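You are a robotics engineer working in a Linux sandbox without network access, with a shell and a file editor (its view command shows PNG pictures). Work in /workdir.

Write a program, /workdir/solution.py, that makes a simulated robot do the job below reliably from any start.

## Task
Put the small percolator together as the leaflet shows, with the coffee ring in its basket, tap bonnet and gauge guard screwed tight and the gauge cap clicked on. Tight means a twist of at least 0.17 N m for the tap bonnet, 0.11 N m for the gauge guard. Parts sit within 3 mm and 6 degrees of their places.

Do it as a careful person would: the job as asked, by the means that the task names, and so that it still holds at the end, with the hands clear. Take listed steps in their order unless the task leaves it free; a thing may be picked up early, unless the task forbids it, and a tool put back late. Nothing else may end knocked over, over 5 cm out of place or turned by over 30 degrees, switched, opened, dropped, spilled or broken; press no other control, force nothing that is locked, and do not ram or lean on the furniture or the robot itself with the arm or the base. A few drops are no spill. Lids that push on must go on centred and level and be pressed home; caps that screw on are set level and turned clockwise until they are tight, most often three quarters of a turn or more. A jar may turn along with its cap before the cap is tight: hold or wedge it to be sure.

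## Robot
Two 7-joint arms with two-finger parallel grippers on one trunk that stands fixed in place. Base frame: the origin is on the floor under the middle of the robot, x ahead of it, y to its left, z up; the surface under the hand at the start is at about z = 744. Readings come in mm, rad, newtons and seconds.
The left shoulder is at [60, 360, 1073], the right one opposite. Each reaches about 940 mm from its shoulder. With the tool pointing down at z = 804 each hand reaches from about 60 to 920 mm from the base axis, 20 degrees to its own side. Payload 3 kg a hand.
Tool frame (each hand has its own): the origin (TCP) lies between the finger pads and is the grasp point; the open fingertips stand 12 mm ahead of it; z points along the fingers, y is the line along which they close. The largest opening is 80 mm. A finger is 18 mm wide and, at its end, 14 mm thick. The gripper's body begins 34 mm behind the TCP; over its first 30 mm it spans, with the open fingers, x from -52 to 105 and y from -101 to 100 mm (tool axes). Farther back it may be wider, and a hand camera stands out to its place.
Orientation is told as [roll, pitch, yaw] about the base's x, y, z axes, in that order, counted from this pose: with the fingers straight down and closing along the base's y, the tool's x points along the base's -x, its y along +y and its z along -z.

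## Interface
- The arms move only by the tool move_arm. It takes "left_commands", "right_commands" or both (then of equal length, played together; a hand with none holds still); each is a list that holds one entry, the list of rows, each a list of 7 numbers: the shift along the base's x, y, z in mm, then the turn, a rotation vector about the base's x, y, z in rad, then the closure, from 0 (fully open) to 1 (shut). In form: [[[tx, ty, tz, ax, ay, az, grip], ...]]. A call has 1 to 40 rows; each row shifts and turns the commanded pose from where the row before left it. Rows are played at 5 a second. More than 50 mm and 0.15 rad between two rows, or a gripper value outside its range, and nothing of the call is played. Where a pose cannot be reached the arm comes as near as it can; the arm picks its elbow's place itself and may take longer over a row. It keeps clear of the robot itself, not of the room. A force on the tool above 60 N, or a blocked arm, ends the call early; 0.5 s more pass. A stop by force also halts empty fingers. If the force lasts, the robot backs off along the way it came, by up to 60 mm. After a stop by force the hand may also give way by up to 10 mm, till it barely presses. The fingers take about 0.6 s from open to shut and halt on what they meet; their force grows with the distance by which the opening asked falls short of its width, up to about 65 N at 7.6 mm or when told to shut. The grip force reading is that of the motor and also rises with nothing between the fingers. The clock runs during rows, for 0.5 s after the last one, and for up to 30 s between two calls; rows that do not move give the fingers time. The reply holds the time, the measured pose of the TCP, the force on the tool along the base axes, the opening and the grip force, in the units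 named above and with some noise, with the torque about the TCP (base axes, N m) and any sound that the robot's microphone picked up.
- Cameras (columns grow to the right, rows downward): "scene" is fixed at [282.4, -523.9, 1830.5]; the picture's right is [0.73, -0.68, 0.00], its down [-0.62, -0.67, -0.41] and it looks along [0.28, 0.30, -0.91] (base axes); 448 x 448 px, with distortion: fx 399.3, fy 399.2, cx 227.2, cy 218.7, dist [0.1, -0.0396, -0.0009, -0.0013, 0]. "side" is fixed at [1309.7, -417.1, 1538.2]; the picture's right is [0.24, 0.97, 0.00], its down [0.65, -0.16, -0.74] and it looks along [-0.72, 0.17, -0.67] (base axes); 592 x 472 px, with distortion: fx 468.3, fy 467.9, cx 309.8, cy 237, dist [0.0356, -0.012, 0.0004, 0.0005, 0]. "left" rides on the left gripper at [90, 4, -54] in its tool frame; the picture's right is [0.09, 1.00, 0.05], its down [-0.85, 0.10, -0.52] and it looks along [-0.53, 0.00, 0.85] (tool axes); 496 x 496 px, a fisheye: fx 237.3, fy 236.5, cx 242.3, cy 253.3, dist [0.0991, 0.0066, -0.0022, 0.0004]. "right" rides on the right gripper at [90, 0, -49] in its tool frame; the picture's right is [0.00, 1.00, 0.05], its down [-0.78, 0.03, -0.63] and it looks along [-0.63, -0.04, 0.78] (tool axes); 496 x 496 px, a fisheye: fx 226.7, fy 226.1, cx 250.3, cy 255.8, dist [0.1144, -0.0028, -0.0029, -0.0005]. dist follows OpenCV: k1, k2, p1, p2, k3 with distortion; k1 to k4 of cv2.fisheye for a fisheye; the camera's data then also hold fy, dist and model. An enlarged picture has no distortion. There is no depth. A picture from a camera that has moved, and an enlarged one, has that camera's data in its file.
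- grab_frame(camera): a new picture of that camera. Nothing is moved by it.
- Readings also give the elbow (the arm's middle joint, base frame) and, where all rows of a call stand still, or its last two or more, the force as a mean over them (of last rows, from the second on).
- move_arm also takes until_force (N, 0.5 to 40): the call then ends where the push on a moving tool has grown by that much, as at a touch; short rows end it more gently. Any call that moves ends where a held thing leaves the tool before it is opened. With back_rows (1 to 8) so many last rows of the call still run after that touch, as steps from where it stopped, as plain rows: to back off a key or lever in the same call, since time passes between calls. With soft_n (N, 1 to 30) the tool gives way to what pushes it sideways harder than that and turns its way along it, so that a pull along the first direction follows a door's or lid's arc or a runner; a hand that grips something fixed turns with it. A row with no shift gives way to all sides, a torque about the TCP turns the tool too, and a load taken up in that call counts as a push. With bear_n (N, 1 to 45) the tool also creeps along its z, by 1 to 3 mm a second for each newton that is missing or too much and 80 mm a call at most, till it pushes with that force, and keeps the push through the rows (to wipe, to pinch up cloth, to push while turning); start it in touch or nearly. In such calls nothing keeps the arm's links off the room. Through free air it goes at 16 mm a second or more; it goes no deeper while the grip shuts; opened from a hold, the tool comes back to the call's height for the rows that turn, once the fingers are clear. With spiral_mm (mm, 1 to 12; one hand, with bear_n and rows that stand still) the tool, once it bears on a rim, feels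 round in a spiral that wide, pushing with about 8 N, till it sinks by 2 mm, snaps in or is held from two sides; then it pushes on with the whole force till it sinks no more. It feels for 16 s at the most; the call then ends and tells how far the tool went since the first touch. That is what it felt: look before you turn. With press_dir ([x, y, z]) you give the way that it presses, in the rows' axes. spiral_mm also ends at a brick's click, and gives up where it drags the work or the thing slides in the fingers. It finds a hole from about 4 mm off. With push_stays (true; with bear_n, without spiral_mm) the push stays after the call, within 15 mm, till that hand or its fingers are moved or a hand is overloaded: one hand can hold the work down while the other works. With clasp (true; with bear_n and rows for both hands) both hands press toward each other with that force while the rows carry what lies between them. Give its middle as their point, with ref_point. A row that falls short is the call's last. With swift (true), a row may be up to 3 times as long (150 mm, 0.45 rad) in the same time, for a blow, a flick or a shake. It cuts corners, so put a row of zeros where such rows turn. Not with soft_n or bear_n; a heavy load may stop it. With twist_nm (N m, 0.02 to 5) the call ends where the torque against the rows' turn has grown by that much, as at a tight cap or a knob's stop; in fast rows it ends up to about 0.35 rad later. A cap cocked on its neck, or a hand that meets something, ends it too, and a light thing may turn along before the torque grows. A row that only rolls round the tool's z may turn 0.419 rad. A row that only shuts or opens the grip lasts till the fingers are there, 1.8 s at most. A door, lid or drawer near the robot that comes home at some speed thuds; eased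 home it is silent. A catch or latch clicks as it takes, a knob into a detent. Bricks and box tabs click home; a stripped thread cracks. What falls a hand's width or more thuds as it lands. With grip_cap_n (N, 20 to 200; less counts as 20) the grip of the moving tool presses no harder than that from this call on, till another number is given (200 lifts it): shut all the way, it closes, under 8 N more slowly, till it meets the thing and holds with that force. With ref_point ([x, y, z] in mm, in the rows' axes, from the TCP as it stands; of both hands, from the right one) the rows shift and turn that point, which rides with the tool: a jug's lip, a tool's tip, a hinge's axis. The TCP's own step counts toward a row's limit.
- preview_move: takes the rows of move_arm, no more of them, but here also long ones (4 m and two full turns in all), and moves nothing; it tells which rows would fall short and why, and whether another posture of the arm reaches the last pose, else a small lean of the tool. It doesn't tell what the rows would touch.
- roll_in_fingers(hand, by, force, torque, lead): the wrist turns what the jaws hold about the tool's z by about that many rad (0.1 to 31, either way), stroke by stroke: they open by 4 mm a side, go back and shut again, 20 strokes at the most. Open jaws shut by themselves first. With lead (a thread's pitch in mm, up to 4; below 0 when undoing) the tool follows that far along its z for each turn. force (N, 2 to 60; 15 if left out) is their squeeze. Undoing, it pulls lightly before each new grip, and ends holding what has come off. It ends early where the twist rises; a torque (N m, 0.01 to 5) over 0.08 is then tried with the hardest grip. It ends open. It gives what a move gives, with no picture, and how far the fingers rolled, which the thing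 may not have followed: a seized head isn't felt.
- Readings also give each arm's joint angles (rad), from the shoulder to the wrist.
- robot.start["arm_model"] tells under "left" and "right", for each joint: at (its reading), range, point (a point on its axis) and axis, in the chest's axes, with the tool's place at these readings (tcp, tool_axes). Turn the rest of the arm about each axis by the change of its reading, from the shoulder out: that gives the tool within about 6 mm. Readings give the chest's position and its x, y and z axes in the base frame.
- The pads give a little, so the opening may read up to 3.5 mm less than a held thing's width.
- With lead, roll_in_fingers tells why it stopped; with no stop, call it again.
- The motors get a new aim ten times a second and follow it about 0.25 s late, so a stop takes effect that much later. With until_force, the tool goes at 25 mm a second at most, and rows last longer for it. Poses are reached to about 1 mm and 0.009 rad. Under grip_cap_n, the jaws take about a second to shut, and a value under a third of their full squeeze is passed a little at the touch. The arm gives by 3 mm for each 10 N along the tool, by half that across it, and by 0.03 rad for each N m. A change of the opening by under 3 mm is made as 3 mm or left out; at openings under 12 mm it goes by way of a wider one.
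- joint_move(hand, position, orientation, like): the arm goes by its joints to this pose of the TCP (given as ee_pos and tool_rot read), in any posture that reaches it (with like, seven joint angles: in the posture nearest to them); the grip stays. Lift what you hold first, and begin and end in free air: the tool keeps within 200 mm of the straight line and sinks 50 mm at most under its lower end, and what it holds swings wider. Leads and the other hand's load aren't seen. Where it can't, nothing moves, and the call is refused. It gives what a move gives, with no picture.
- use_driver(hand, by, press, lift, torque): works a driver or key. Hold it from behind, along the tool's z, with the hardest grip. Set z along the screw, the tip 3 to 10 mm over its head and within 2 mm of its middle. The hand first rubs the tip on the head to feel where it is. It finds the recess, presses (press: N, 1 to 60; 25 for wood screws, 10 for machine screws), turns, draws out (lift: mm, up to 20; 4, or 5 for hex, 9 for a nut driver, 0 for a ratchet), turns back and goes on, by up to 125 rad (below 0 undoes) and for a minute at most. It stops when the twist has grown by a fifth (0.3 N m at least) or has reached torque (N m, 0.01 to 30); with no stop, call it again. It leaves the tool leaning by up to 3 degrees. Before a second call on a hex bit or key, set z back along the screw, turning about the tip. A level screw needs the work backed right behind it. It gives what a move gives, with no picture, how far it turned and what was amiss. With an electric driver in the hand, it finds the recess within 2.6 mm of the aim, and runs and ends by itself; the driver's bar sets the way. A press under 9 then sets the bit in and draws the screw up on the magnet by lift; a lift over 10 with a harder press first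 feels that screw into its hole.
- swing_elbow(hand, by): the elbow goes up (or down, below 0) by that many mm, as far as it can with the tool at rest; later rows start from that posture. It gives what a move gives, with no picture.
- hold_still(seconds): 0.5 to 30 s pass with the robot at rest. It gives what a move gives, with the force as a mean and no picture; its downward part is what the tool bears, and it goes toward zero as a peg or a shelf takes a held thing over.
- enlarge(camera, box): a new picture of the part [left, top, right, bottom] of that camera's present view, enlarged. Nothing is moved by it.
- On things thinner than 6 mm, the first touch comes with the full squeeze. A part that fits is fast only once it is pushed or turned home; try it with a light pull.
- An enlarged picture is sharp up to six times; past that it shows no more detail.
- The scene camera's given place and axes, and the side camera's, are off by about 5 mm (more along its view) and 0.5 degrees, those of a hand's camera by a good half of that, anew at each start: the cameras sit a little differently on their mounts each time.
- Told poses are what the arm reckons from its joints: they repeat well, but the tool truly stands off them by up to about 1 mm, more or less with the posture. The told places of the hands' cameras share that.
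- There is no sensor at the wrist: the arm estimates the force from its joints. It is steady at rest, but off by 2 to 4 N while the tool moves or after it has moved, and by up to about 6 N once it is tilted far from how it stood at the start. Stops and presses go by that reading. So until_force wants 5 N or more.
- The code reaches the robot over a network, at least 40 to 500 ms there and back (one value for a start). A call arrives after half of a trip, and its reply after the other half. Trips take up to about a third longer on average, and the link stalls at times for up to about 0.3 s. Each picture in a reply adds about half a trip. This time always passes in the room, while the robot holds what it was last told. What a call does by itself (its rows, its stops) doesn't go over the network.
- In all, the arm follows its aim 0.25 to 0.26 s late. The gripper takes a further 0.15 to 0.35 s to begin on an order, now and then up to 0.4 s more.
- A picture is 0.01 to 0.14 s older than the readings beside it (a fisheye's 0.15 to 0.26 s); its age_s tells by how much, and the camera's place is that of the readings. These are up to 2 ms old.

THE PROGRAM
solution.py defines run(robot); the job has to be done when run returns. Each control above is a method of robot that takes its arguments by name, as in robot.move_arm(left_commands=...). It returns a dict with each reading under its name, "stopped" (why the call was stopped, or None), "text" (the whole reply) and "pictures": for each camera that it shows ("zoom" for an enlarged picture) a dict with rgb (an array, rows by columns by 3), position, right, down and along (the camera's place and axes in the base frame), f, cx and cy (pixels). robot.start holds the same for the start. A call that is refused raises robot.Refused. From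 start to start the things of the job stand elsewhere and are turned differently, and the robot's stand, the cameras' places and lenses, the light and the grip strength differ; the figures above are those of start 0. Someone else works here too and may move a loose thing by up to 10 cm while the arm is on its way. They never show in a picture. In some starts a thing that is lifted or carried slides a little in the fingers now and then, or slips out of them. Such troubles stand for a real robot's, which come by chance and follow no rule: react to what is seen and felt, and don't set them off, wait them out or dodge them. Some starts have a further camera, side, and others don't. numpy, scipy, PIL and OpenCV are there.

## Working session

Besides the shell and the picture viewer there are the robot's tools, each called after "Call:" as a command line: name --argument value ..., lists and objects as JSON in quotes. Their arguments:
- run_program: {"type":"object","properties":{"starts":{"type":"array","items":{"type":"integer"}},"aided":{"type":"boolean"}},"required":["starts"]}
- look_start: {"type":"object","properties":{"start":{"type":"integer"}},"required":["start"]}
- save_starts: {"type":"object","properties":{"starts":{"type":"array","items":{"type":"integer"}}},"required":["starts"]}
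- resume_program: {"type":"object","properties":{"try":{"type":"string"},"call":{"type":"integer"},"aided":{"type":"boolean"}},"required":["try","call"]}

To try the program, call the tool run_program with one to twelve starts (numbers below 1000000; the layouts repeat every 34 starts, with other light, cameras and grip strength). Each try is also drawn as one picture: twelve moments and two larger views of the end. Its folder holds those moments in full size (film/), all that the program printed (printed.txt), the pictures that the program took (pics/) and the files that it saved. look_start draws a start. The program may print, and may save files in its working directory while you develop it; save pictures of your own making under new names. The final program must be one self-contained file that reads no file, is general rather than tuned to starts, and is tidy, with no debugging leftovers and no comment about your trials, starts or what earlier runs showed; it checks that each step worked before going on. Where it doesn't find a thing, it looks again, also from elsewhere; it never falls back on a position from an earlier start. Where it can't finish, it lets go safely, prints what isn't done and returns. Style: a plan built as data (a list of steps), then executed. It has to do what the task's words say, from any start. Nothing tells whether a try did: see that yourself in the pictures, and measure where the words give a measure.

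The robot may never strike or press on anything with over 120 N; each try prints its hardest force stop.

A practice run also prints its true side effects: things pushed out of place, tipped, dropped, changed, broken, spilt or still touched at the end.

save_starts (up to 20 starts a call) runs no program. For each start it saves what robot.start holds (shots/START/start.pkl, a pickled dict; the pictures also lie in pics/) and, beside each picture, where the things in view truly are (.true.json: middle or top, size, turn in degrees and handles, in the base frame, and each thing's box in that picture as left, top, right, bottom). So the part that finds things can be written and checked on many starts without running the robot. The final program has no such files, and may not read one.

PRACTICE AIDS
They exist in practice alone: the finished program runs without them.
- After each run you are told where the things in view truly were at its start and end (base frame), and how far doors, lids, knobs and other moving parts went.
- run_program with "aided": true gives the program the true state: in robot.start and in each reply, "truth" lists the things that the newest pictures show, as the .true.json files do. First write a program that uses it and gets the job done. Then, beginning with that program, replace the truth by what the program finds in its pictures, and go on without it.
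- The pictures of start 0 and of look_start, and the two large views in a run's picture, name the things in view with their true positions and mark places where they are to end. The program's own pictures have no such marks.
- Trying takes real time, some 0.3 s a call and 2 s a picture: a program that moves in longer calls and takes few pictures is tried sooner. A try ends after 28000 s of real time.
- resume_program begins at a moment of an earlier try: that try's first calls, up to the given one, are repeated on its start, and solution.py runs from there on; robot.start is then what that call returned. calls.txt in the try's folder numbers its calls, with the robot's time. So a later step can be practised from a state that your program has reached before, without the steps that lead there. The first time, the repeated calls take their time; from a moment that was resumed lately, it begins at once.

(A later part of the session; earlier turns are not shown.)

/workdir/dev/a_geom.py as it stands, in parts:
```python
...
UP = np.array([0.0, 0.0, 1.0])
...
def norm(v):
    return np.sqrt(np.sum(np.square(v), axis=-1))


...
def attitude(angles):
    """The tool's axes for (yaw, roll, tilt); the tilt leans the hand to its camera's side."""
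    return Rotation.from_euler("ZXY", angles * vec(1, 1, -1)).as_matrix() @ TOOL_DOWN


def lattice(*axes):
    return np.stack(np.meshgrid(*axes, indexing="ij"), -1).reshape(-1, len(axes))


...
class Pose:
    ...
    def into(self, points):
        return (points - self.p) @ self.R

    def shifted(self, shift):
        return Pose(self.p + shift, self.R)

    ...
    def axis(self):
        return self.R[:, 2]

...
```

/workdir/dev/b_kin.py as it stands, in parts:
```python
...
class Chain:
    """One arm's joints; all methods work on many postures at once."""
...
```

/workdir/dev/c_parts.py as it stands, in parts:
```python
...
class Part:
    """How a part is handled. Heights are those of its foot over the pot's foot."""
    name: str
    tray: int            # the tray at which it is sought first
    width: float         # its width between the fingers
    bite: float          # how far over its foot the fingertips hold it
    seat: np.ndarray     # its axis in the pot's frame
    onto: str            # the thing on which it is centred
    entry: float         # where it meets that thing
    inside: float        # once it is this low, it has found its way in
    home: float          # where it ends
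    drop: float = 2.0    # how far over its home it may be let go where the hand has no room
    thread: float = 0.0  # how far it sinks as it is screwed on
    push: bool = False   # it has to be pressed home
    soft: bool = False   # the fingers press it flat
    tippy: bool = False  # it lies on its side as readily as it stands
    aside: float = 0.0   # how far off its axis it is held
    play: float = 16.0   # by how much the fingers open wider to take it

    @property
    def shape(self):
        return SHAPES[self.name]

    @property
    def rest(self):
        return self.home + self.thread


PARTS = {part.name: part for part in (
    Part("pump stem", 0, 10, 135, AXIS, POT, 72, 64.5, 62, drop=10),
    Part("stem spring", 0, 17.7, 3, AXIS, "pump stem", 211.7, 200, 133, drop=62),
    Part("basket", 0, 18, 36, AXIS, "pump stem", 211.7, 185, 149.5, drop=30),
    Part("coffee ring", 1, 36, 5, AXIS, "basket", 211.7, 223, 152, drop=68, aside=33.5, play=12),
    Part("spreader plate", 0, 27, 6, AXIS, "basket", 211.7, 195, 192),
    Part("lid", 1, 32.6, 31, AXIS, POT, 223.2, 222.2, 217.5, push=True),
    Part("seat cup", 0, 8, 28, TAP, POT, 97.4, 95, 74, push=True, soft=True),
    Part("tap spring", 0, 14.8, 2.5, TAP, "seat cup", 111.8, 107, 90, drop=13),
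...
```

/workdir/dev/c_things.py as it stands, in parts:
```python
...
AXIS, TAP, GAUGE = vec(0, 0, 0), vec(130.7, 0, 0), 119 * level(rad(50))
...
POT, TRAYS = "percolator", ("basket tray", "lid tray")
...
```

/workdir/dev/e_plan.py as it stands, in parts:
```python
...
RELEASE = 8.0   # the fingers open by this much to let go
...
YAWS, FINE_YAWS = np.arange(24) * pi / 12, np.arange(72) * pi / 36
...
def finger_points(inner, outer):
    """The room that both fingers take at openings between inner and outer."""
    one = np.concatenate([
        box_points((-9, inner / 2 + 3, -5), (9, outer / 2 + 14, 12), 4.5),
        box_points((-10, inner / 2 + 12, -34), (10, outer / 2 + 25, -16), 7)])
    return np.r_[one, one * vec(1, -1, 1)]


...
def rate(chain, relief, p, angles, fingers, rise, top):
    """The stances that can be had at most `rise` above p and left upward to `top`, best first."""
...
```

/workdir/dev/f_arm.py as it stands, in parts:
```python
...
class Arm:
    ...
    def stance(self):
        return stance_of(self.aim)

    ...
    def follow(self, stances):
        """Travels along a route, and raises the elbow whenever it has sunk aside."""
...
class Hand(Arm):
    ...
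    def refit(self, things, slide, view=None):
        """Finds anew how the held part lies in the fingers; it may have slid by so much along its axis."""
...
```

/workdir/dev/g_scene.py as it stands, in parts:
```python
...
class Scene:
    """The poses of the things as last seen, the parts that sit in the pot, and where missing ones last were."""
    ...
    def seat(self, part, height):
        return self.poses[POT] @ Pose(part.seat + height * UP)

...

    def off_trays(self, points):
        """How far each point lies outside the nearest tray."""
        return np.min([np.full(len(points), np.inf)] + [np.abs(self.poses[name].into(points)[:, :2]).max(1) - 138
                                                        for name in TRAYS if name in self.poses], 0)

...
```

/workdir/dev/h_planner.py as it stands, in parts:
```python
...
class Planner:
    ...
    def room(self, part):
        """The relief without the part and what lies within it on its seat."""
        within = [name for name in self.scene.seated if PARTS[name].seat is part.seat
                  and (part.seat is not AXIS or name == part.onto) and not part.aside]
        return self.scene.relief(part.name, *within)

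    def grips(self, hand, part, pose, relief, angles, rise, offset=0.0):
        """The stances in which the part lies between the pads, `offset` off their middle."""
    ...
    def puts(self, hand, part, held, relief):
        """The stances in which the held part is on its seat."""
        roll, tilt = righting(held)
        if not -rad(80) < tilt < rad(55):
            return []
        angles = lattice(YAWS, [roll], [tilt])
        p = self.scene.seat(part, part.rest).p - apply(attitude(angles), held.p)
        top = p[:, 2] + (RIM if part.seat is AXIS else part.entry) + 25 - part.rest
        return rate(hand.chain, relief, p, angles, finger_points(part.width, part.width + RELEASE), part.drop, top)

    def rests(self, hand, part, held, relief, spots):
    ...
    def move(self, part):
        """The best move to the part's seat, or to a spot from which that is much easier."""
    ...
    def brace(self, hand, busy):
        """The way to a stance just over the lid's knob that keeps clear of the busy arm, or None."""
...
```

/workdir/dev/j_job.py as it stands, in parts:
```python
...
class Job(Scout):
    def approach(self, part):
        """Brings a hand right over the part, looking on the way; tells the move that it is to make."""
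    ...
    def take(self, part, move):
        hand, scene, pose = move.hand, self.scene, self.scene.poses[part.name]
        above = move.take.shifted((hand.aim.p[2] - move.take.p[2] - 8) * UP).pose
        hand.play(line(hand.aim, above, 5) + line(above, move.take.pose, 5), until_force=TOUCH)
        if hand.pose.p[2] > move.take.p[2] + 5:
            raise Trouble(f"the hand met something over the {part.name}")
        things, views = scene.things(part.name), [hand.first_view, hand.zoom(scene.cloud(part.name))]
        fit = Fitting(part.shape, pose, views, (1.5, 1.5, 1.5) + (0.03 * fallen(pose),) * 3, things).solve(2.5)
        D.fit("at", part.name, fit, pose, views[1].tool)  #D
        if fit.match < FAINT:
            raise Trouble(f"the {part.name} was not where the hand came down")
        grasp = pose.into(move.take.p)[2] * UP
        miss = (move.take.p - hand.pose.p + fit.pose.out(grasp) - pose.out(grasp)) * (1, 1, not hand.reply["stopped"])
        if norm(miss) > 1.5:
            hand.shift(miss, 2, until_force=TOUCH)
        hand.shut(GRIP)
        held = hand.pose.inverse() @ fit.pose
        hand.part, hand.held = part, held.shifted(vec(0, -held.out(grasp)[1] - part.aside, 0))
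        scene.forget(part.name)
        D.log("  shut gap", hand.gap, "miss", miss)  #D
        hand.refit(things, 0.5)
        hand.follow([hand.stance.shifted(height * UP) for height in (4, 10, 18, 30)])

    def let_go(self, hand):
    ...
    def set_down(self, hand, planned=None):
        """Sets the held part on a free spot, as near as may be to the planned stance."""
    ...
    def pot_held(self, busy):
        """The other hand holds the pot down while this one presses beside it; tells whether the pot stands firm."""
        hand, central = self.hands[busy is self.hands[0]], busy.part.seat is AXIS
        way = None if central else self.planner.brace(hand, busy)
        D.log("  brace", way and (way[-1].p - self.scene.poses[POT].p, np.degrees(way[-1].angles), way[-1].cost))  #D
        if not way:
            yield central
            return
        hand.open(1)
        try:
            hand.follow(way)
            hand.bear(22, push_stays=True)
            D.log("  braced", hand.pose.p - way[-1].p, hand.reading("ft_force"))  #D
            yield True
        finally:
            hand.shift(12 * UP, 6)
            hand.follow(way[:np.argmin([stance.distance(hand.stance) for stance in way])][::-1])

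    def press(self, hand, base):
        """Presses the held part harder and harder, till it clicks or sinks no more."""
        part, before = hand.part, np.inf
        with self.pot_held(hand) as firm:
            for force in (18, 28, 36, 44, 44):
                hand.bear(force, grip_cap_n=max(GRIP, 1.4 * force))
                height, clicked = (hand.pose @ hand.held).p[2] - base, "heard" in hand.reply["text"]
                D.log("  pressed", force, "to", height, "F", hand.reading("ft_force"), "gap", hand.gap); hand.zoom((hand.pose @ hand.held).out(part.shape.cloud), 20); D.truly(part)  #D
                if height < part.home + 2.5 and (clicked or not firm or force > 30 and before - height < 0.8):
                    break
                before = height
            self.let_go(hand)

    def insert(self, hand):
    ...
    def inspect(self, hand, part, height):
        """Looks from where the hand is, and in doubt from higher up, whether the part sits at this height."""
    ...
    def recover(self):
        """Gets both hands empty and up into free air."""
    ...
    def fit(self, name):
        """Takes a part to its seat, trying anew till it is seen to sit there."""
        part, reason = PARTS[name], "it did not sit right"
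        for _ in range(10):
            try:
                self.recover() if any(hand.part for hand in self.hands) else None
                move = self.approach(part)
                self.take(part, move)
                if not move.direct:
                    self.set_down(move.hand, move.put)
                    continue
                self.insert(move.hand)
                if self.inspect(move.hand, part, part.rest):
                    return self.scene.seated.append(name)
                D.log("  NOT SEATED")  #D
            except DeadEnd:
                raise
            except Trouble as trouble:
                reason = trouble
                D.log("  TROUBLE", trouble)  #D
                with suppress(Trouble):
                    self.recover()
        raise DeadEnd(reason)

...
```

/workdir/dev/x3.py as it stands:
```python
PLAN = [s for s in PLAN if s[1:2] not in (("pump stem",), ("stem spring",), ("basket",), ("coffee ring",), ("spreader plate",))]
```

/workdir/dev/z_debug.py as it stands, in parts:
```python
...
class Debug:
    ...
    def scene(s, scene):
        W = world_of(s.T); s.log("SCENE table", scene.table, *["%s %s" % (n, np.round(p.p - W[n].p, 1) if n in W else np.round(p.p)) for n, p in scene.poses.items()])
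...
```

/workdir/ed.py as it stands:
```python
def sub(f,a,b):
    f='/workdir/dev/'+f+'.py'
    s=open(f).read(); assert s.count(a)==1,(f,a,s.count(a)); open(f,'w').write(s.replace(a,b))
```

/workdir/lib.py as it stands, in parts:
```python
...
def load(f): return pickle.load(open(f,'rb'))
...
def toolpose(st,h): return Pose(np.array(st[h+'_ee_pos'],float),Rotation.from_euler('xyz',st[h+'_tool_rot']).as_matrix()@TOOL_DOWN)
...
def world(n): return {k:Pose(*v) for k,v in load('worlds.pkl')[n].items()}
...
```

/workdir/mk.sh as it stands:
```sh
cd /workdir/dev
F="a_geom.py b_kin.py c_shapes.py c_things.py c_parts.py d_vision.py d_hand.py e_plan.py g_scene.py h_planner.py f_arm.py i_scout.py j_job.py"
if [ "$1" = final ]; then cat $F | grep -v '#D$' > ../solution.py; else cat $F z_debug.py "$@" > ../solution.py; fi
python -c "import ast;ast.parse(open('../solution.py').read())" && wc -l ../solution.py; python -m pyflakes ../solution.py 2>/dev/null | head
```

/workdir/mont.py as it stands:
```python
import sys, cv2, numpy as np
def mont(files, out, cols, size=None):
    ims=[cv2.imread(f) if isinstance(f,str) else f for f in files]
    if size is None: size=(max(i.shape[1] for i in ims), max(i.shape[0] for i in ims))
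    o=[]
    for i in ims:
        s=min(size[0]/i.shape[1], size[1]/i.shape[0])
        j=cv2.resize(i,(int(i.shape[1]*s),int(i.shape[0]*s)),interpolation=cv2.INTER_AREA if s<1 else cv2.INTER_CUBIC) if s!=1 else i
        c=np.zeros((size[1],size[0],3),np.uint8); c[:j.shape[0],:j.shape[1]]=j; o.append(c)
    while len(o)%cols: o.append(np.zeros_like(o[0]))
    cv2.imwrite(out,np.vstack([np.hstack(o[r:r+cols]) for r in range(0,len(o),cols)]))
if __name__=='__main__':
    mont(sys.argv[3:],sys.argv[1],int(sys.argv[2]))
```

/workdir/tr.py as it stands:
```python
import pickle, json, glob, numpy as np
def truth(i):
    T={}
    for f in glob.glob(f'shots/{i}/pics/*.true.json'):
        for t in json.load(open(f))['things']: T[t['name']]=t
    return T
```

```bash
cd /workdir && cat > t27.py <<'E'
from lib import *
from types import SimpleNamespace as NS
for n in (3,4,7,9,11,23,25,29,31):
    S=load(f'shots/{n}/start.pkl'); W=world(n); z=W[POT].p[2]
    sc=Scene(z); sc.poses=W
    H={h:NS(chain=Chain(S,h),aim=toolpose(S,h),side=h,offset=lambda s:99) for h in('left','right')}
    for s in list(PARTS.values())[:6]: W[s.name]=sc.seat(s,s.home); sc.seated.append(s.name)
    s=PARTS['seat cup']; P=Planner([H['left']],sc); h=H['left']
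    g=P.grips(h,s,sc.seat(s,s.home),P.room(s),lattice(FINE_YAWS,[0],np.radians([-70,-60,-54,-48,-42,-36,-29,-22,-15,-8,0,8,15,22,28,35])),3)
    g2=rate(h.chain,P.room(s),sc.seat(s,s.home+38).p-12*attitude(A:=lattice(FINE_YAWS,np.radians([-20,-10,0,10,20]),np.radians([-70,-60,-54,-48,-42,-36,-29,-22,-15,-8,0,8,15,22,28,35])))[...,2],A,finger_points(0,0),5,0)
    try: m=P.move(s); t=(m.direct,round(m.cost,1),np.degrees(m.put.angles).round())
    except Trouble: t=None
    print(n,round(norm((sc.seat(s,0).p-h.chain.shoulder)[:2])),t,[(np.degrees(x.angles).round(),round(x.cost,1)) for x in g[:1]],[(np.degrees(x.angles).round(),round(x.cost,1)) for x in g2[:1]])
E
python3 t27.py
```

```text
3 767 (True, np.float64(9.0), array([-45.,   0.,  22.])) [(array([-45.,   0.,  28.]), np.float64(3.4))] [(array([-50.,   0.,  22.]), np.float64(2.6))]
4 853 (True, np.float64(23.1), array([-165.,    0.,  -54.])) [(array([15.,  0., 35.]), np.float64(7.4))] [(array([15.,  0., 35.]), np.float64(6.0))]
7 956 None [] []
9 919 None [] [(array([-220.,    0.,  -54.]), np.float64(14.6))]
11 748 (True, np.float64(8.5), array([-30.,   0.,  22.])) [(array([-50.,   0.,  28.]), np.float64(3.4))] [(array([-40.,   0.,  22.]), np.float64(2.6))]
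23 802 (True, np.float64(9.4), array([-15.,   0.,  22.])) [(array([-40.,   0.,  28.]), np.float64(4.3))] [(array([-20.,   0.,  22.]), np.float64(3.6))]
25 967 None [] []
29 833 (True, np.float64(9.7), array([-30.,   0.,  22.])) [(array([-40.,   0.,  28.]), np.float64(4.8))] [(array([-15.,   0.,  22.]), np.float64(4.1))]
31 797 None [(array([-40.,   0.,  28.]), np.float64(4.3))] [(array([-25.,   0.,  22.]), np.float64(3.5))]
```

```bash
cd /workdir && python3 - <<'E'
from ed import sub
sub('c_parts','''    soft: bool = False ''','''    brace: bool = False  # that would tip the pot unless it is held
    soft: bool = False ''')
sub('c_parts','push=True, soft=True','push=True, brace=True, soft=True')
sub('h_planner','''        return rate(hand.chain, relief, p, angles, finger_points(part.width, part.width + RELEASE), part.drop, top)
''','''        puts = rate(hand.chain, relief, p, angles, finger_points(part.width, part.width + RELEASE), part.drop, top)
        helpless = part.brace and norm((self.scene.poses[POT].p - hand.chain.shoulder * (1, -1, 1))[:2]) > 850
        return [replace(put, cost=put.cost + 10 * helpless) for put in puts]
''')
sub('j_job','''        hand, central = self.hands[busy is self.hands[0]], busy.part.seat is AXIS
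        way = None if central else self.planner.brace(hand, busy)
''','''        hand = self.hands[busy is self.hands[0]]
        way = busy.part.brace and self.planner.brace(hand, busy)
''')
sub('j_job','yield central','yield not busy.part.brace')
sub('j_job','''        hand.refit(things, 0.5)
        hand.follow([hand.stance.shifted(height * UP) for height in (4, 10, 18, 30)])
''','''        hand.refit(things, 0.5)
''')
sub('j_job','''        part, reason = PARTS[name], "it did not sit right"
        for _ in range(10):
            try:
                self.recover() if any(hand.part for hand in self.hands) else None
                move = self.approach(part)
                self.take(part, move)
                if not move.direct:
                    self.set_down(move.hand, move.put)
                    continue
                self.insert(move.hand)
                if self.inspect(move.hand, part, part.rest):
                    return self.scene.seated.append(name)
''','''        part, scene, reason, tries = PARTS[name], self.scene, "it did not sit right", 0
        for _ in range(10):
            try:
                self.recover() if any(hand.part for hand in self.hands) else None
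                move = self.approach(part)
                hand, wedged = move.hand, part.push and scene.depth(part) < part.inside
                self.take(part, move)
                if wedged:
                    self.press(hand, scene.poses[POT].p[2])
                else:
                    hand.follow([hand.stance.shifted(height * UP) for height in (4, 10, 18, 30)])
                    if not move.direct:
                        self.set_down(hand, move.put)
                        continue
                    self.insert(hand)
                tries += 1
                if self.inspect(hand, part, part.rest) and not (part.push and tries < 3 and scene.depth(part) > part.home + 1.6):
                    return scene.seated.append(name)
''')
sub('g_scene','''    def off_trays(self''','''    def depth(self, part):
        """The height of a part's foot in the pot, if it stands upright on its seat's axis."""
        pose = self.poses[part.name]
        foot = self.seat(part, 0).into(pose.p)
        return foot[2] if norm(foot[:2]) < 3 and foot[2] > part.home - 5 and pose.lean < rad(8) else np.inf

    def off_trays(self''')
sub('j_job','for force in (18, 28, 36, 44, 44):','for force in (18, 28, 36, 44, 44) if firm else (16, 22, 26, 30, 35, 42):')
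E
export OMP_NUM_THREADS=1 OPENBLAS_NUM_THREADS=1 UPTO="seat cup" && python3 t7.py 3 4 7 9 11 23 25 29 31 22| sed 's/stem.*lid//'; sh mk.sh x3.py
```

```text
3   cup l22/5.0 {0.3 z282 top335} 1s
4   cup l0/0.0 RELAY r22/4.2 {4.1 z285 top344} 5s
7   cup l0/0.7 RELAY r22/13.8 {NOBRACE} 9s
9   cup r22/13.9 {NOBRACE} 5s
11   cup l22/5.1 {0.3 z282 top335} 1s
23   cup l22/6.0 {0.3 z282 top335} 1s
25   cup r22/14.7 {NOBRACE} 5s
29   cup l22/6.3 {0.3 z282 top335} 1s
31   cup r28/15.4 {NOBRACE} 4s
22   cup l22/4.1 {1.4 z284 top335} 1s
1992 ../solution.py
```

Call:
run_program --starts '[54,37,43,49]' --aided true

```text
start 54: the program ran to its end; ended at 794 s after 486 calls; force stops 1, the hardest at 60 N; side effects: none; picture: runs/020_start54/film.png
truly, at the start (base frame, mm): pump stem middle [767.0, 5.0, 818.0], turned 159.0 degrees; stem spring middle [704.0, 0.0, 751.0], turned 7.0 degrees; coffee basket middle [742.0, 160.0, 767.0], turned -171.0 degrees; coffee filter ring middle [591.0, -448.0, 752.0], turned 141.0 degrees; spreader plate middle [612.0, 49.0, 751.0], turned -66.0 degrees; percolator lid middle [676.0, -586.0, 766.0], turned 54.0 degrees; tap seat cup middle [597.0, 242.0, 758.0], turned 1.0 degrees; tap spring middle [522.0, -58.0, 746.0], turned -129.0 degrees; sight tube middle [693.0, -453.0, 806.0], turned 10.0 degrees; tap bonnet middle [555.0, 154.0, 771.0], turned 178.0 degrees; gauge guard middle [768.0, -447.0, 805.0], turned 48.0 degrees; gauge cap middle [520.0, -542.0, 755.0], turned -56.0 degrees; small percolator middle [656.0, -179.0, 851.0], turned -141.0 degrees; basket tray middle [673.0, 87.0, 745.0], turned -88.0 degrees; lid tray middle [647.0, -521.0, 751.0], turned -104.0 degrees
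truly, at the end (base frame, mm): pump stem middle [767.0, 5.0, 818.0], turned 159.0 degrees; stem spring middle [704.0, 0.0, 751.0], turned 7.0 degrees; coffee basket middle [742.0, 160.0, 767.0], turned -171.0 degrees; coffee filter ring middle [591.0, -448.0, 752.0], turned 141.0 degrees; spreader plate middle [612.0, 49.0, 751.0], turned -66.0 degrees; percolator lid middle [666.0, -199.0, 979.0], turned 62.0 degrees; tap seat cup middle [576.0, -104.0, 832.0], turned 10.0 degrees; tap spring middle [576.0, -105.0, 836.0], turned -168.0 degrees; sight tube middle [546.0, -206.0, 892.0], turned 12.0 degrees; tap bonnet middle [576.0, -104.0, 856.0], turned -175.0 degrees; gauge guard middle [547.0, -205.0, 883.0], turned 40.0 degrees; gauge cap middle [547.0, -205.0, 950.0], turned -56.0 degrees

start 37: the program ran to its end; ended at 905 s after 497 calls; force stops 1, the hardest at 60 N; side effects: none; picture: runs/020_start37/film.png
truly, at the start (base frame, mm): pump stem middle [757.0, -78.0, 825.0], turned -53.0 degrees; stem spring middle [772.0, 166.0, 754.0], turned 102.0 degrees; coffee basket middle [764.0, 81.0, 775.0], turned 74.0 degrees; coffee filter ring middle [470.0, -515.0, 759.0], turned -71.0 degrees; spreader plate middle [629.0, -21.0, 758.0], turned -154.0 degrees; percolator lid middle [593.0, -635.0, 774.0], turned 8.0 degrees; tap seat cup middle [721.0, -2.0, 769.0], turned -137.0 degrees; tap spring middle [684.0, -94.0, 757.0], turned 94.0 degrees; sight tube middle [570.0, -493.0, 814.0], turned 68.0 degrees; tap bonnet middle [643.0, 105.0, 767.0], turned -45.0 degrees; gauge guard middle [635.0, -499.0, 813.0], turned 27.0 degrees; gauge cap middle [436.0, -620.0, 762.0], turned 159.0 degrees; small percolator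 middle [652.0, -276.0, 859.0], turned -140.0 degrees; lid tray middle [553.0, -578.0, 758.0], turned -91.0 degrees
truly, at the end (base frame, mm): pump stem middle [757.0, -78.0, 825.0], turned -53.0 degrees; stem spring middle [772.0, 166.0, 754.0], turned 102.0 degrees; coffee basket middle [764.0, 81.0, 775.0], turned 74.0 degrees; coffee filter ring middle [470.0, -515.0, 759.0], turned -71.0 degrees; spreader plate middle [629.0, -22.0, 758.0], turned -153.0 degrees; percolator lid middle [669.0, -299.0, 987.0], turned 6.0 degrees; tap seat cup middle [584.0, -202.0, 840.0], turned -106.0 degrees; tap spring middle [584.0, -202.0, 844.0], turned 23.0 degrees; sight tube middle [549.0, -302.0, 900.0], turned 68.0 degrees; tap bonnet middle [584.0, -202.0, 863.0], turned 104.0 degrees; gauge guard middle [550.0, -302.0, 891.0], turned 54.0 degrees; gauge cap middle [550.0, -302.0, 958.0], turned 165.0 degrees; lid tray middle [553.0, -578.0, 758.0], turned -91.0 degrees

start 43: the program ran to its end; ended at 833 s after 539 calls; force stops 0; side effects: none; picture: runs/020_start43/film.png
truly, at the start (base frame, mm): pump stem middle [731.0, -142.0, 813.0], turned -84.0 degrees; stem spring middle [673.0, -162.0, 746.0], turned -134.0 degrees; coffee basket middle [698.0, -7.0, 762.0], turned 90.0 degrees; coffee filter ring middle [507.0, -521.0, 747.0], turned -29.0 degrees; spreader plate middle [590.0, -106.0, 746.0], turned 1.0 degrees; percolator lid middle [563.0, -682.0, 761.0], turned 36.0 degrees; tap seat cup middle [714.0, -93.0, 757.0], turned 5.0 degrees; tap spring middle [745.0, -106.0, 745.0], turned 47.0 degrees; sight tube middle [605.0, -552.0, 801.0], turned -123.0 degrees; tap bonnet middle [568.0, 66.0, 754.0],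 turned 86.0 degrees; gauge guard middle [656.0, -565.0, 800.0], turned 162.0 degrees; gauge cap middle [410.0, -647.0, 750.0], turned 82.0 degrees; basket tray middle [652.0, -47.0, 740.0], turned -97.0 degrees; small percolator middle [692.0, -357.0, 846.0], turned -73.0 degrees
truly, at the end (base frame, mm): pump stem middle [731.0, -142.0, 813.0], turned -84.0 degrees; stem spring middle [673.0, -162.0, 746.0], turned -134.0 degrees; coffee basket middle [698.0, -7.0, 762.0], turned 90.0 degrees; coffee filter ring middle [507.0, -521.0, 747.0], turned -29.0 degrees; spreader plate middle [590.0, -106.0, 746.0], turned 1.0 degrees; percolator lid middle [719.0, -349.0, 974.0], turned 33.0 degrees; tap seat cup middle [596.0, -387.0, 827.0], turned 77.0 degrees; tap spring middle [588.0, -391.0, 839.0], turned 92.0 degrees; sight tube middle [605.0, -552.0, 801.0], turned -123.0 degrees; tap bonnet middle [499.0, -656.0, 754.0], turned -107.0 degrees; gauge guard middle [656.0, -565.0, 800.0], turned 162.0 degrees; gauge cap middle [410.0, -647.0, 750.0], turned 82.0 degrees; lid tray middle [546.0, -608.0, 746.0], turned -120.0 degrees
Stopped: the pot is not where it was. Not done: fit bonnet, screw bonnet, fit gauge guard, screw gauge guard, fit sight tube, fit gauge cap

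start 49: the program ran to its end; ended at 441 s after 265 calls; force stops 5, the hardest at 75 N; side effects: pc seat is still touched; picture: runs/020_start49/film.png
truly, at the start (base frame, mm): pump stem middle [752.0, 236.0, 817.0], turned 164.0 degrees; stem spring middle [683.0, 225.0, 750.0], turned -146.0 degrees; coffee basket middle [732.0, 366.0, 767.0], turned 178.0 degrees; coffee filter ring middle [663.0, -207.0, 751.0], turned 148.0 degrees; spreader plate middle [600.0, 266.0, 750.0], turned 76.0 degrees; percolator lid middle [768.0, -322.0, 766.0], turned 48.0 degrees; tap seat cup middle [634.0, 409.0, 761.0], turned 164.0 degrees; tap spring middle [605.0, 395.0, 749.0], turned -158.0 degrees; sight tube middle [759.0, -167.0, 806.0], turned 27.0 degrees; tap bonnet middle [549.0, 403.0, 760.0], turned -51.0 degrees; gauge guard middle [829.0, -160.0, 805.0], turned -38.0 degrees; gauge cap middle [622.0, -292.0, 754.0], turned -16.0 degrees; basket tray middle [664.0, 323.0, 744.0], turned -91.0 degrees; small percolator middle [760.0, 21.0, 851.0], turned -76.0 degrees; lid tray middle [739.0, -269.0, 750.0], turned -84.0 degrees
truly, at the end (base frame, mm): pump stem middle [752.0, 236.0, 817.0], turned 164.0 degrees; stem spring middle [683.0, 225.0, 750.0], turned -146.0 degrees; coffee basket middle [732.0, 366.0, 767.0], turned 178.0 degrees; coffee filter ring middle [663.0, -207.0, 751.0], turned 148.0 degrees; spreader plate middle [600.0, 266.0, 750.0], turned 76.0 degrees; percolator lid middle [713.0, -26.0, 979.0], turned 51.0 degrees; tap seat cup middle [592.0, -72.0, 834.0], turned 145.0 degrees; tap spring middle [605.0, 395.0, 749.0], turned -158.0 degrees; sight tube middle [759.0, -167.0, 806.0], turned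 27.0 degrees; tap bonnet middle [549.0, 403.0, 760.0], turned -50.0 degrees; gauge guard middle [829.0, -160.0, 805.0], turned -38.0 degrees; gauge cap middle [622.0, -292.0, 754.0], turned -16.0 degrees; small percolator middle [686.0, -36.0, 851.0], turned -68.0 degrees; lid tray middle [739.0, -269.0, 750.0], turned -84.0 degrees; basket tray middle [664.0, 323.0, 744.0], turned -91.0 degrees
Stopped: the left arm was held up on its way (None). Not done: fit seat cup, fit tap spring, fit bonnet, screw bonnet, fit gauge guard, screw gauge guard, fit sight tube, fit gauge cap
Traceback (most recent call last):
  File "solution.py", line 1989, in run
    try: _run(robot)
         ~~~~^^^^^^^
  File "solution.py", line 1921, in run
    job.withdraw()
    ~~~~~~~~~~~~^^
  File "solution.py", line 1889, in withdraw
    self.park(hand)
    ~~~~~~~~~^^^^^^
  File "solution.py", line 1428, in park
    hand.follow(way)
    ~~~~~~~~~~~^^^^^
  File "solution.py", line 1299, in follow
    raise Trouble(f"the {self.side} arm was held up on its way ({stop})")
<run_path>.Trouble: the left arm was held up on its way (stopped in row 4 (left hand): the force on the tool passed its limit at 60 N (the readings are from after the stop); the commanded pose is now the measured one)
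```

```bash
cd /workdir && awk '/STEP fit seat cup/,0' runs/020_start49/log.txt | grep -A70 lowered | cut -c1-200 | head -90
```

```text
  89  138   lowered to 90.26 floor 71.5 off [ 0.54 -0.18] F [-1.4 -0.1 -2.9]
  90  138     held seat cup m 0.60 s 0.77 d [ 0.2 -0.  -0. ] lean 0.2 err [-1.3 -0.5  0.2] #55
  90  138    TRUE [-0.09  0.31 91.  ] tilt 1 yaw 179.0 pot [787.65  27.89 738.  ] -76.0
  90  138   brace (array([ -0.57587778,  -2.02682129, 283.02657632]), array([45.,  0., 15.]), np.float64(1.7082737156533618))
  94  152   braced [ 1.04  1.18 -6.21] [-5.  -2.3 21.8]
  95  154   pressed 18 to 87.23 F [-6.4  3.2 18.2] gap 4.6
  96  154    TRUE [ 0.15  1.28 88.  ] tilt 1 yaw 179.0 pot [787.65  28.89 738.  ] -76.0
  97  157   pressed 28 to 73.24 F [-4.7  3.5 27. ] gap 3.9
  98  157    TRUE [ 0.39  2.25 74.  ] tilt 1 yaw 179.0 pot [787.65  28.89 738.  ] -76.0
  99  160   pressed 36 to 73.24 F [-7.9  6.2 35.8] gap 3.9
 100  160    TRUE [ 0.63  3.22 74.  ] tilt 1 yaw 179.0 pot [787.65  28.89 738.  ] -76.0
 104  172   TROUBLE the right arm was held up on its way (None)
 105  174  plan left direct [15.  0. 22.] [ 0.  0. 21.] 5.87
 106  176   travel left [659.05  -7.3  924.24] [15.  0. 22.]
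 108  176     suspect stem spring m 0.25 s 1.00 d [-0.2 -3.3 -0.1] lean 0.0 err [-0.8 -2.6  0.3] #56
 109  176     examine stem spring m 0.47 s 0.93 d [-1.5 -4.8 -0.5] lean 0.0 err [-2.1 -4.1 -0.1] #57
 109  176   travel left [659.05  -7.3  889.76] [15.  0. 22.]
 111  179     suspect stem spring m 0.32 s 1.00 d [ 0.2 -2.8 -0.2] lean 0.0 err [-0.4 -2.1  0.3] #58
 112  179     examine stem spring m 0.51 s 0.93 d [-0.1 -3.  -0.3] lean 0.0 err [-0.7 -2.4  0.1] #59
 113  179     refine seat cup m 0.76 s 0.36 d [-0.4  2.3 -0.1] lean 0.7 err [-0.8 -1.7  0.3] #60
 113  179  plan left direct [15.  0. 22.] [ 0.  0. 21.] 5.54
 115  183     at seat cup m 0.72 s 0.35 d [ 0.6  0.  -0.3] lean 0.7 err [-0.7 -1.4 -0.1] #61
 116  186   shut gap 4.1 miss [ 1.03  0.41 -0.52]
 117  186     held seat cup m 0.43 s 0.32 d [ 0.2 -0.   0.4] lean 0.7 err [-0.4 -1.1 -0.2] #62
 117  186   brace (array([ -1.06945177,  -1.38358314, 283.02437905]), array([210.,   0., -15.]), np.float64(1.981314182104562))
 121  200   braced [ 1.23  0.94 -6.31] [-0.2  0.  22.4]
 122  203   pressed 18 to 73.15 F [-4.3  3.8 16.7] gap 4.6
 123  203    TRUE [-0.09  0.31 74.  ] tilt 0 yaw 177.0 pot [787.65  28.89 738.  ] -76.0
 124  206   pressed 28 to 73.05 F [-8.3  7.3 29.1] gap 3.9
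 125  206    TRUE [ 0.15  1.28 74.  ] tilt 0 yaw 177.0 pot [787.65  28.89 738.  ] -76.0
 126  209   pressed 36 to 72.96 F [-11.    7.6  36.1] gap 3.9
 127  209    TRUE [ 0.15  1.28 74.  ] tilt 0 yaw 177.0 pot [787.65  28.89 738.  ] -76.0
 131  223   TROUBLE the right arm was held up on its way (None)
 132  225  plan left direct [15.  0. 22.] [ 0.  1. 21.] 5.48
 133  226   travel left [659.66  -5.41 924.24] [15.  0. 22.]
 135  227     suspect pump stem m 0.33 s 0.75 d [0.7 1.4 0.2] lean 0.0 err [0.7 0.9 0.2] #63
 136  227     examine pump stem m 0.53 s 0.75 d [-1.3 -1.9 -0.3] lean 0.0 err [-1.3 -2.3 -0.3] #64
 136  227     suspect stem spring m 0.24 s 1.00 d [ 0.2 -0.5  0. ] lean 0.0 err [-0.5 -2.9  0.1] #65
 137  227     examine stem spring m 0.53 s 1.00 d [-0.   0.  -0.2] lean 0.0 err [-0.8 -2.3 -0.1] #66
 137  227   travel left [659.66  -5.41 889.47] [15.  0. 22.]
 139  230     suspect pump stem m 0.27 s 0.69 d [1.2 1.9 0.2] lean 0.0 err [-0.1 -0.4 -0.1] #67
 140  230     examine pump stem m 0.48 s 0.74 d [-0.  -0.1  0.2] lean 0.0 err [-1.3 -2.4 -0.1] #68
 140  230     suspect stem spring m 0.31 s 1.00 d [ 0.3 -0.2  0. ] lean 0.0 err [-0.5 -2.5 -0.1] #69
 141  230     examine stem spring m 0.49 s 1.00 d [ 0.4  0.5 -0.1] lean 0.0 err [-0.4 -1.8 -0.2] #70
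 142  230     refine seat cup m 0.78 s 0.36 d [-0.2  0.6 -0. ] lean 1.1 err [ 0.1 -0.7  0. ] #71
 142  230  plan left direct [15.  0. 22.] [ 0.  1. 21.] 5.28
 144  235     at seat cup m 0.70 s 0.36 d [ 0.3 -0.  -0.1] lean 1.1 err [ 0.2 -0.7 -0.1] #72
 145  237   shut gap 4.4 miss [-0.19  0.01 -0.37]
 146  237     held seat cup m 0.48 s 0.32 d [ 0.  -0.1  0.1] lean 0.8 err [ 0.2 -0.9 -0.1] #73
 146  237   brace (array([ -1.06945177,  -1.38358314, 283.02437905]), array([210.,   0., -15.]), np.float64(1.981314182104562))
 150  252   braced [ 0.33 -0.56 -6.21] [-2.4 -1.1 22.5]
 151  254   pressed 18 to 72.84 F [-2.4  4.8 18.2] gap 4.6
 152  254    TRUE [ 0.15  1.28 74.  ] tilt 0 yaw 177.0 pot [787.65  28.89 738.  ] -76.0
 153  257   pressed 28 to 72.85 F [-6.   7.3 27.5] gap 3.9
 154  257    TRUE [ 0.15  1.28 74.  ] tilt 0 yaw 177.0 pot [787.65  28.89 738.  ] -76.0
 155  260   pressed 36 to 72.86 F [-8.4  9.6 36.1] gap 3.9
 156  260    TRUE [ 0.15  1.28 74.  ] tilt 0 yaw 177.0 pot [787.65  28.89 738.  ] -76.0
 160  274   TROUBLE the right arm was held up on its way (None)
 161  276  plan left direct [15.  0. 22.] [ 0.  1. 21.] 5.32
 162  278   travel left [659.94  -5.3  924.24] [15.  0. 22.]
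 164  279     suspect pump stem m 0.40 s 0.76 d [2.3 2.7 0.3] lean 0.0 err [1.  0.3 0.2] #74
 165  279     examine pump stem m 0.53 s 0.75 d [-0.1 -0.  -0.1] lean 0.0 err [-1.4 -2.4 -0.2] #75
 165  279     suspect stem spring m 0.27 s 0.94 d [-0.3 -1.  -0. ] lean 0.0 err [-0.6 -2.8 -0.2] #76
 166  279     examine stem spring m 0.55 s 1.00 d [-0.1 -0.  -0.1] lean 0.0 err [-0.4 -1.8 -0.3] #77
 166  279   travel left [659.94  -5.3  889.37] [15.  0. 22.]
 168  281     suspect pump stem m 0.31 s 0.69 d [1.4 1.8 0.2] lean 0.0 err [-0.  -0.6 -0. ] #78
 169  281     examine pump stem m 0.47 s 0.75 d [ 0.2 -0.1  0.1] lean 0.0 err [-1.3 -2.5 -0.1] #79
 169  281     suspect stem spring m 0.32 s 1.00 d [-0.3 -0.4 -0. ] lean 0.0 err [-0.8 -2.2 -0.3] #80
 170  281     examine stem spring m 0.51 s 0.93 d [ 0.3  0.5 -0. ] lean 0.0 err [-0.1 -1.4 -0.3] #81
 171  281     refine seat cup m 0.75 s 0.36 d [-0.1  0.2  0. ] lean 1.5 err [ 0.6 -1.  -0. ] #82
 171  281  plan left direct [15.  0. 22.] [-0.  1. 21.] 5.25
```

```bash
cd /workdir && for s in 54 37; do echo == $s; awk '/STEP fit seat cup/,/STEP fit tap spring/' runs/020_start$s/log.txt | grep -A70 lowered | cut -c1-200 | head -40; done
```

```text
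== 54
  94  143   lowered to 90.26 floor 71.5 off [ 0.16 -0.  ] F [-1.  -1.2 -0.2]
  95  143     held seat cup m 0.61 s 0.81 d [ 0.7 -0.  -0.2] lean 0.3 err [ 0.4  0.8 -0.5] #48
  95  143    TRUE [ 0.42 -0.22 91.  ] tilt 1 yaw 3.0 pot [ 674.55 -197.46  739.  ] -142.0
  95  143   brace (array([  0.0194038 ,  -1.29254466, 283.13089302]), array([15.,  0.,  0.]), np.float64(0.29251269789503315))
  98  153   braced [ 0.78  0.31 -7.55] [-4.7  0.  22.1]
  99  155   pressed 18 to 86.72 F [-1.   1.9 15.6] gap 4.0
 100  155    TRUE [ 0.42 -0.22 87.  ] tilt 1 yaw 3.0 pot [ 674.55 -197.46  739.  ] -142.0
 101  158   pressed 28 to 72.84 F [-4.4  3.6 28. ] gap 3.5
 102  158    TRUE [-0.37  0.39 74.  ] tilt 0 yaw 3.0 pot [ 674.55 -197.46  739.  ] -142.0
 103  162   pressed 36 to 72.85 F [-10.2   6.8  35.9] gap 3.5
 104  162    TRUE [-0.37  0.39 74.  ] tilt 0 yaw 3.0 pot [ 674.55 -197.46  739.  ] -142.0
 106  165    > move_arm stopped in row 2 (left hand): the force on the tool passed its limit at 60 N (the readings are from after the 
 110  172     pot percolator m 0.62 s 0.42 d [ 0.1  0.5 -0.1] lean 0.0 err [-1.1  1.4  0.2] #49
 110  172     inspect seat cup m 0.45 s 0.31 d [-0.2 -0.5 -0.6] lean 0.2 err [-0.3  0.7 -0.4] #50
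 110  172   off [-0.3   0.46 -0.6 ] 0.17
 110  172    TRUE [ 0.42 -0.22 74.  ] tilt 0 yaw 4.0 pot [ 674.55 -197.46  739.  ] -142.0
 110  172 STEP fit tap spring
== 37
 106  155   lowered to 90.44 floor 71.5 off [ 0.86 -0.2 ] F [0.  1.3 1.2]
 107  155     held seat cup m 0.68 s 0.80 d [ 0.4 -0.  -0.1] lean 0.1 err [-0.1  0.6 -0.1] #59
 107  155    TRUE [-0.67 -0.34 91.  ] tilt 1 yaw -107.0 pot [ 670.32 -297.83  746.  ] -140.0
 107  155   brace (array([  1.52329668,   0.28616077, 282.5904105 ]), array([-0.,  0.,  0.]), np.float64(0.28605681724801396))
 111  166   braced [-0.36  0.33 -6.24] [-7.1 -3.1 22.8]
 112  169   pressed 18 to 78.0 F [-1.   3.8 12.2] gap 3.7
 113  169    TRUE [-0.67 -0.34 79.  ] tilt 1 yaw -107.0 pot [ 670.32 -297.83  746.  ] -140.0
 114  172   pressed 28 to 73.73 F [-5.5  6.9 27.8] gap 3.5
 115  172    TRUE [-1.43  0.3  75.  ] tilt 2 yaw -107.0 pot [ 670.32 -297.83  746.  ] -140.0
 116  176   pressed 36 to 73.75 F [-7.7  8.8 36.4] gap 3.2
 117  176    TRUE [-1.43  0.3  75.  ] tilt 2 yaw -107.0 pot [ 670.32 -297.83  746.  ] -140.0
 119  180    > move_arm stopped in row 2 (left hand): the force on the tool passed its limit at 60 N (the readings are from after the 
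 122  186     pot percolator m 0.73 s 0.53 d [-0.3 -0.   0. ] lean 0.0 err [-0.8  0.6  0.6] #60
 122  186     inspect seat cup m 0.46 s 0.31 d [ 0. -0. -0.] lean 0.3 err [-0.6  1.3 -0.4] #61
 122  186   off [-0.04 -0.01 -0.01] 0.28
 122  186    TRUE [-0.67 -0.34 75.  ] tilt 2 yaw -107.0 pot [ 670.32 -297.83  746.  ] -140.0
 122  186 STEP fit tap spring
```

```bash
cd /workdir && sed -n 96,110p runs/020_start54/calls.txt | cut -c1-250; ls runs/020_start54 runs/020_start54/film; grep -n "TROUBLE\|>" runs/020_start49/log.txt | cut -c1-220; tail -30 runs/020_start49/log.txt | cut -c1-160 | head -12
```

```text
96 145.4 s move_arm
97 150.3 s move_arm
98 152.8 s move_arm
99 155.3 s move_arm
100 155.8 s enlarge
101 158.5 s move_arm
102 158.9 s enlarge
103 161.6 s move_arm
104 162.1 s enlarge
105 164.3 s move_arm
106 165.4 s move_arm
107 166.7 s move_arm
108 167.7 s swing_elbow
109 172.5 s move_arm
110 172.9 s enlarge
runs/020_start54:
calls.txt
debug.pkl
film
film.png
log.txt
pics
printed.txt
solution.py

runs/020_start54/film:
00_0s.png
01_28s.png
02_68s.png
03_98s.png
04_143s.png
05_182s.png
06_257s.png
07_323s.png
08_452s.png
09_559s.png
10_727s.png
11_794s.png
90:  89  138    > move_arm stopped in row 15 (left hand): the force on the tool changed by as much as was asked; the commanded pose now l
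102: 104  172   TROUBLE the right arm was held up on its way (None)
123: 131  223   TROUBLE the right arm was held up on its way (None)
148: 160  274   TROUBLE the right arm was held up on its way (None)
173: 190  329   TROUBLE the right arm was held up on its way (None)
198: 220  383   TROUBLE the right arm was held up on its way (None)
220: 240  402   TROUBLE the pot is not where it was
223: 244  410   TROUBLE the left arm was held up on its way (None)
225: 246  413    > move_arm stopped in row 1 (left hand): the force on the tool passed its limit at 60 N (the readings are from after the 
227: 249  418    > move_arm stopped in row 5 (left hand): the force on the tool passed its limit at 60 N (the readings are from after the 
228: 249  418   TROUBLE the left arm was held up on its way (stopped in row 5 (left hand): the force on the tool passed its limit at 60 N (the readings are from after the stop); the commanded pose is now the measured one
231: 254  426    > move_arm stopped in row 2 (left hand): the force on the tool passed its limit at 75 N (the readings are from after the 
232: 254  426   TROUBLE the left arm was held up on its way (stopped in row 2 (left hand): the force on the tool passed its limit at 75 N (the readings are from after the stop); the commanded pose is now the measured one
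235: 259  433   TROUBLE the left arm was held up on its way (None)
237: 261  436    > move_arm stopped in row 1 (left hand): the force on the tool passed its limit at 60 N (the readings are from after the 
239: 265  441    > move_arm stopped in row 4 (left hand): the force on the tool passed its limit at 60 N (the readings are from after the 
240: 265  441 Traceback (most recent call last):   File "solution.py", line 1989, in run     try: _run(robot)          ~~~~^^^^^^^   File "solution.py", line 1921, in run     job.withdraw()     ~~~~~~~~~~~~^^   File "sol
 233  396     at seat cup m 0.63 s 0.38 d [-0.4  0.1  0.2] lean 2.1 err [ 0.1 -1.4 -0. ] #105
 234  398   shut gap 4.4 miss [ 0.06 -0.71  0.98]
 235  398     held seat cup m 0.39 s 0.33 d [0.3 0.1 1.3] lean 2.1 err [ 0.3 -1.3  1.1] #106
 236  400   travel left [657.11  -5.35 927.02] [15.  2. 21.]
 238  402     held seat cup m 0.42 s 0.95 d [-9.4  0.5  9. ] lean 18.2 err [-5.7 -1.8  9.4] #107
 240  402     pot percolator m 0.07 s 0.94 d [8.3 1.1 0.4] lean 0.0 err [11.5 -1.  12.5] #108
 240  402     pot percolator m 0.06 s 0.94 d [8.8 2.1 0.3] lean 0.0 err [11.9 -0.  12.4] #109
 240  402     pot percolator m 0.07 s 0.94 d [8.5 2.1 0.4] lean 0.0 err [11.7  0.  12.5] #110
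 240  402   TROUBLE the pot is not where it was
 241  405   travel left [613.66 -99.52 818.83] [-15.  -1.  39.]
 243  409   travel left [613.66 -99.52 818.83] [-15.  -1.  39.]
 244  410   TROUBLE the left arm was held up on its way (None)
```

View /workdir/runs/020_start49/film.png

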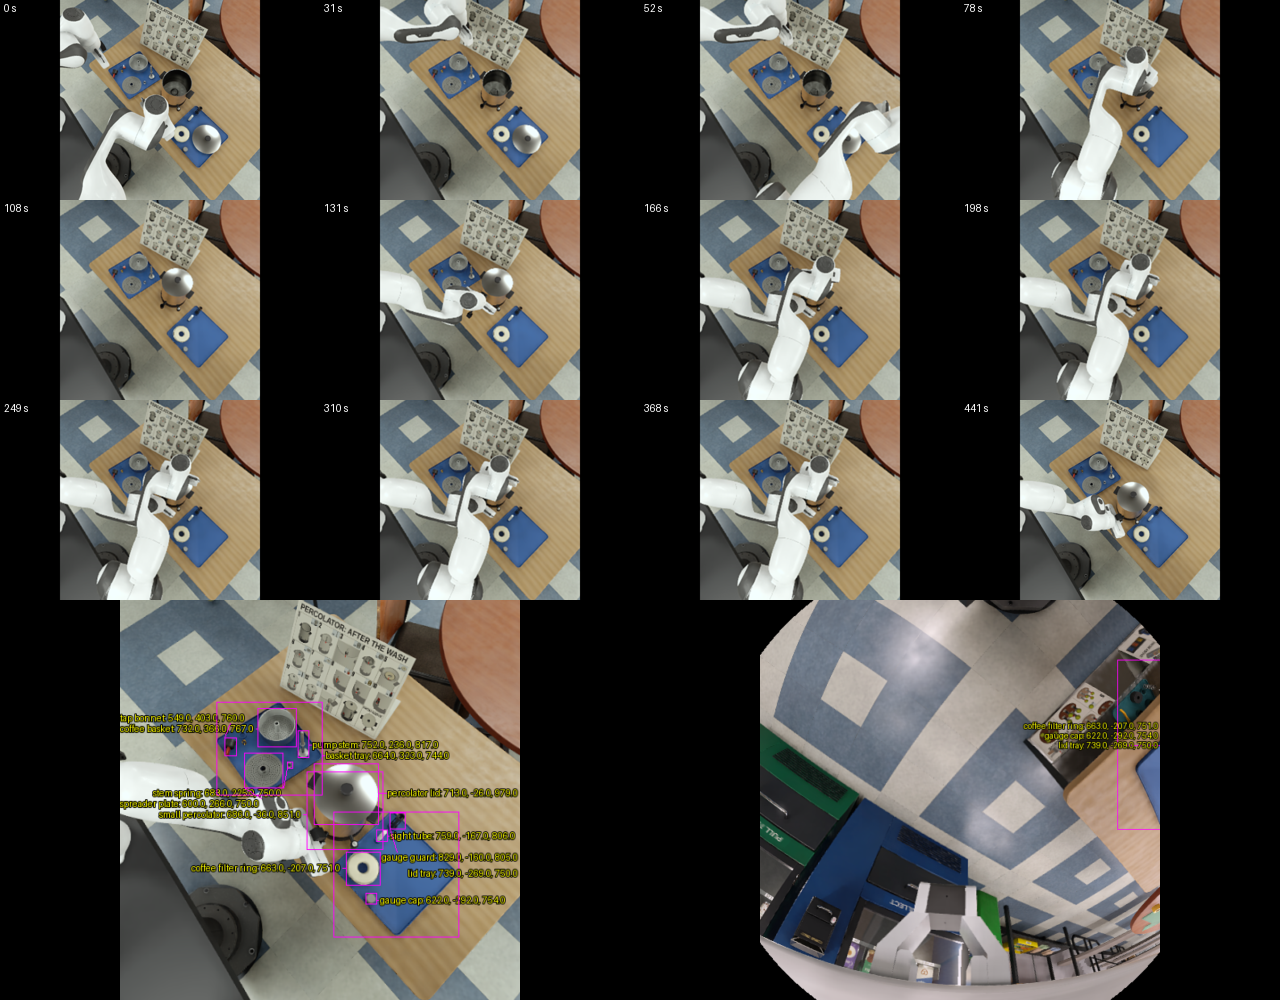

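```bash
cd /workdir && cat > solution.py <<'E'
def run(robot):
    def show(tag, r):
        print(tag, r.get("stopped"), "|", *[f"{k}={r.get(k)}" for k in ("left_ee_pos","left_ft_force","left_finger_gap","right_ee_pos","right_ft_force")])
        print("   ", [l for l in r["text"].split("\n") if not l.startswith(("left_","right_","chest","time"))])
    show("still", robot.hold_still(seconds=0.5))
    show("bear", robot.move_arm(left_commands=[[[0,0,0,0,0,0,1]]*5], bear_n=36, press_dir=[0,0,-1], grip_cap_n=50))
    show("still", robot.hold_still(seconds=1))
    show("zero", robot.move_arm(left_commands=[[[0,0,0,0,0,0,1]]]))
    show("open", robot.move_arm(left_commands=[[[0,0,0,0,0,0,0.8]]]))
    for k in range(3):
        show("up", robot.move_arm(left_commands=[[[0,0,11,0,0,0,0.8]]]))
    for k in range(3):
        show("rup", robot.move_arm(right_commands=[[[0,0,12,0,0,0,0.9875]]]))
E
```

```text
(no output)
```

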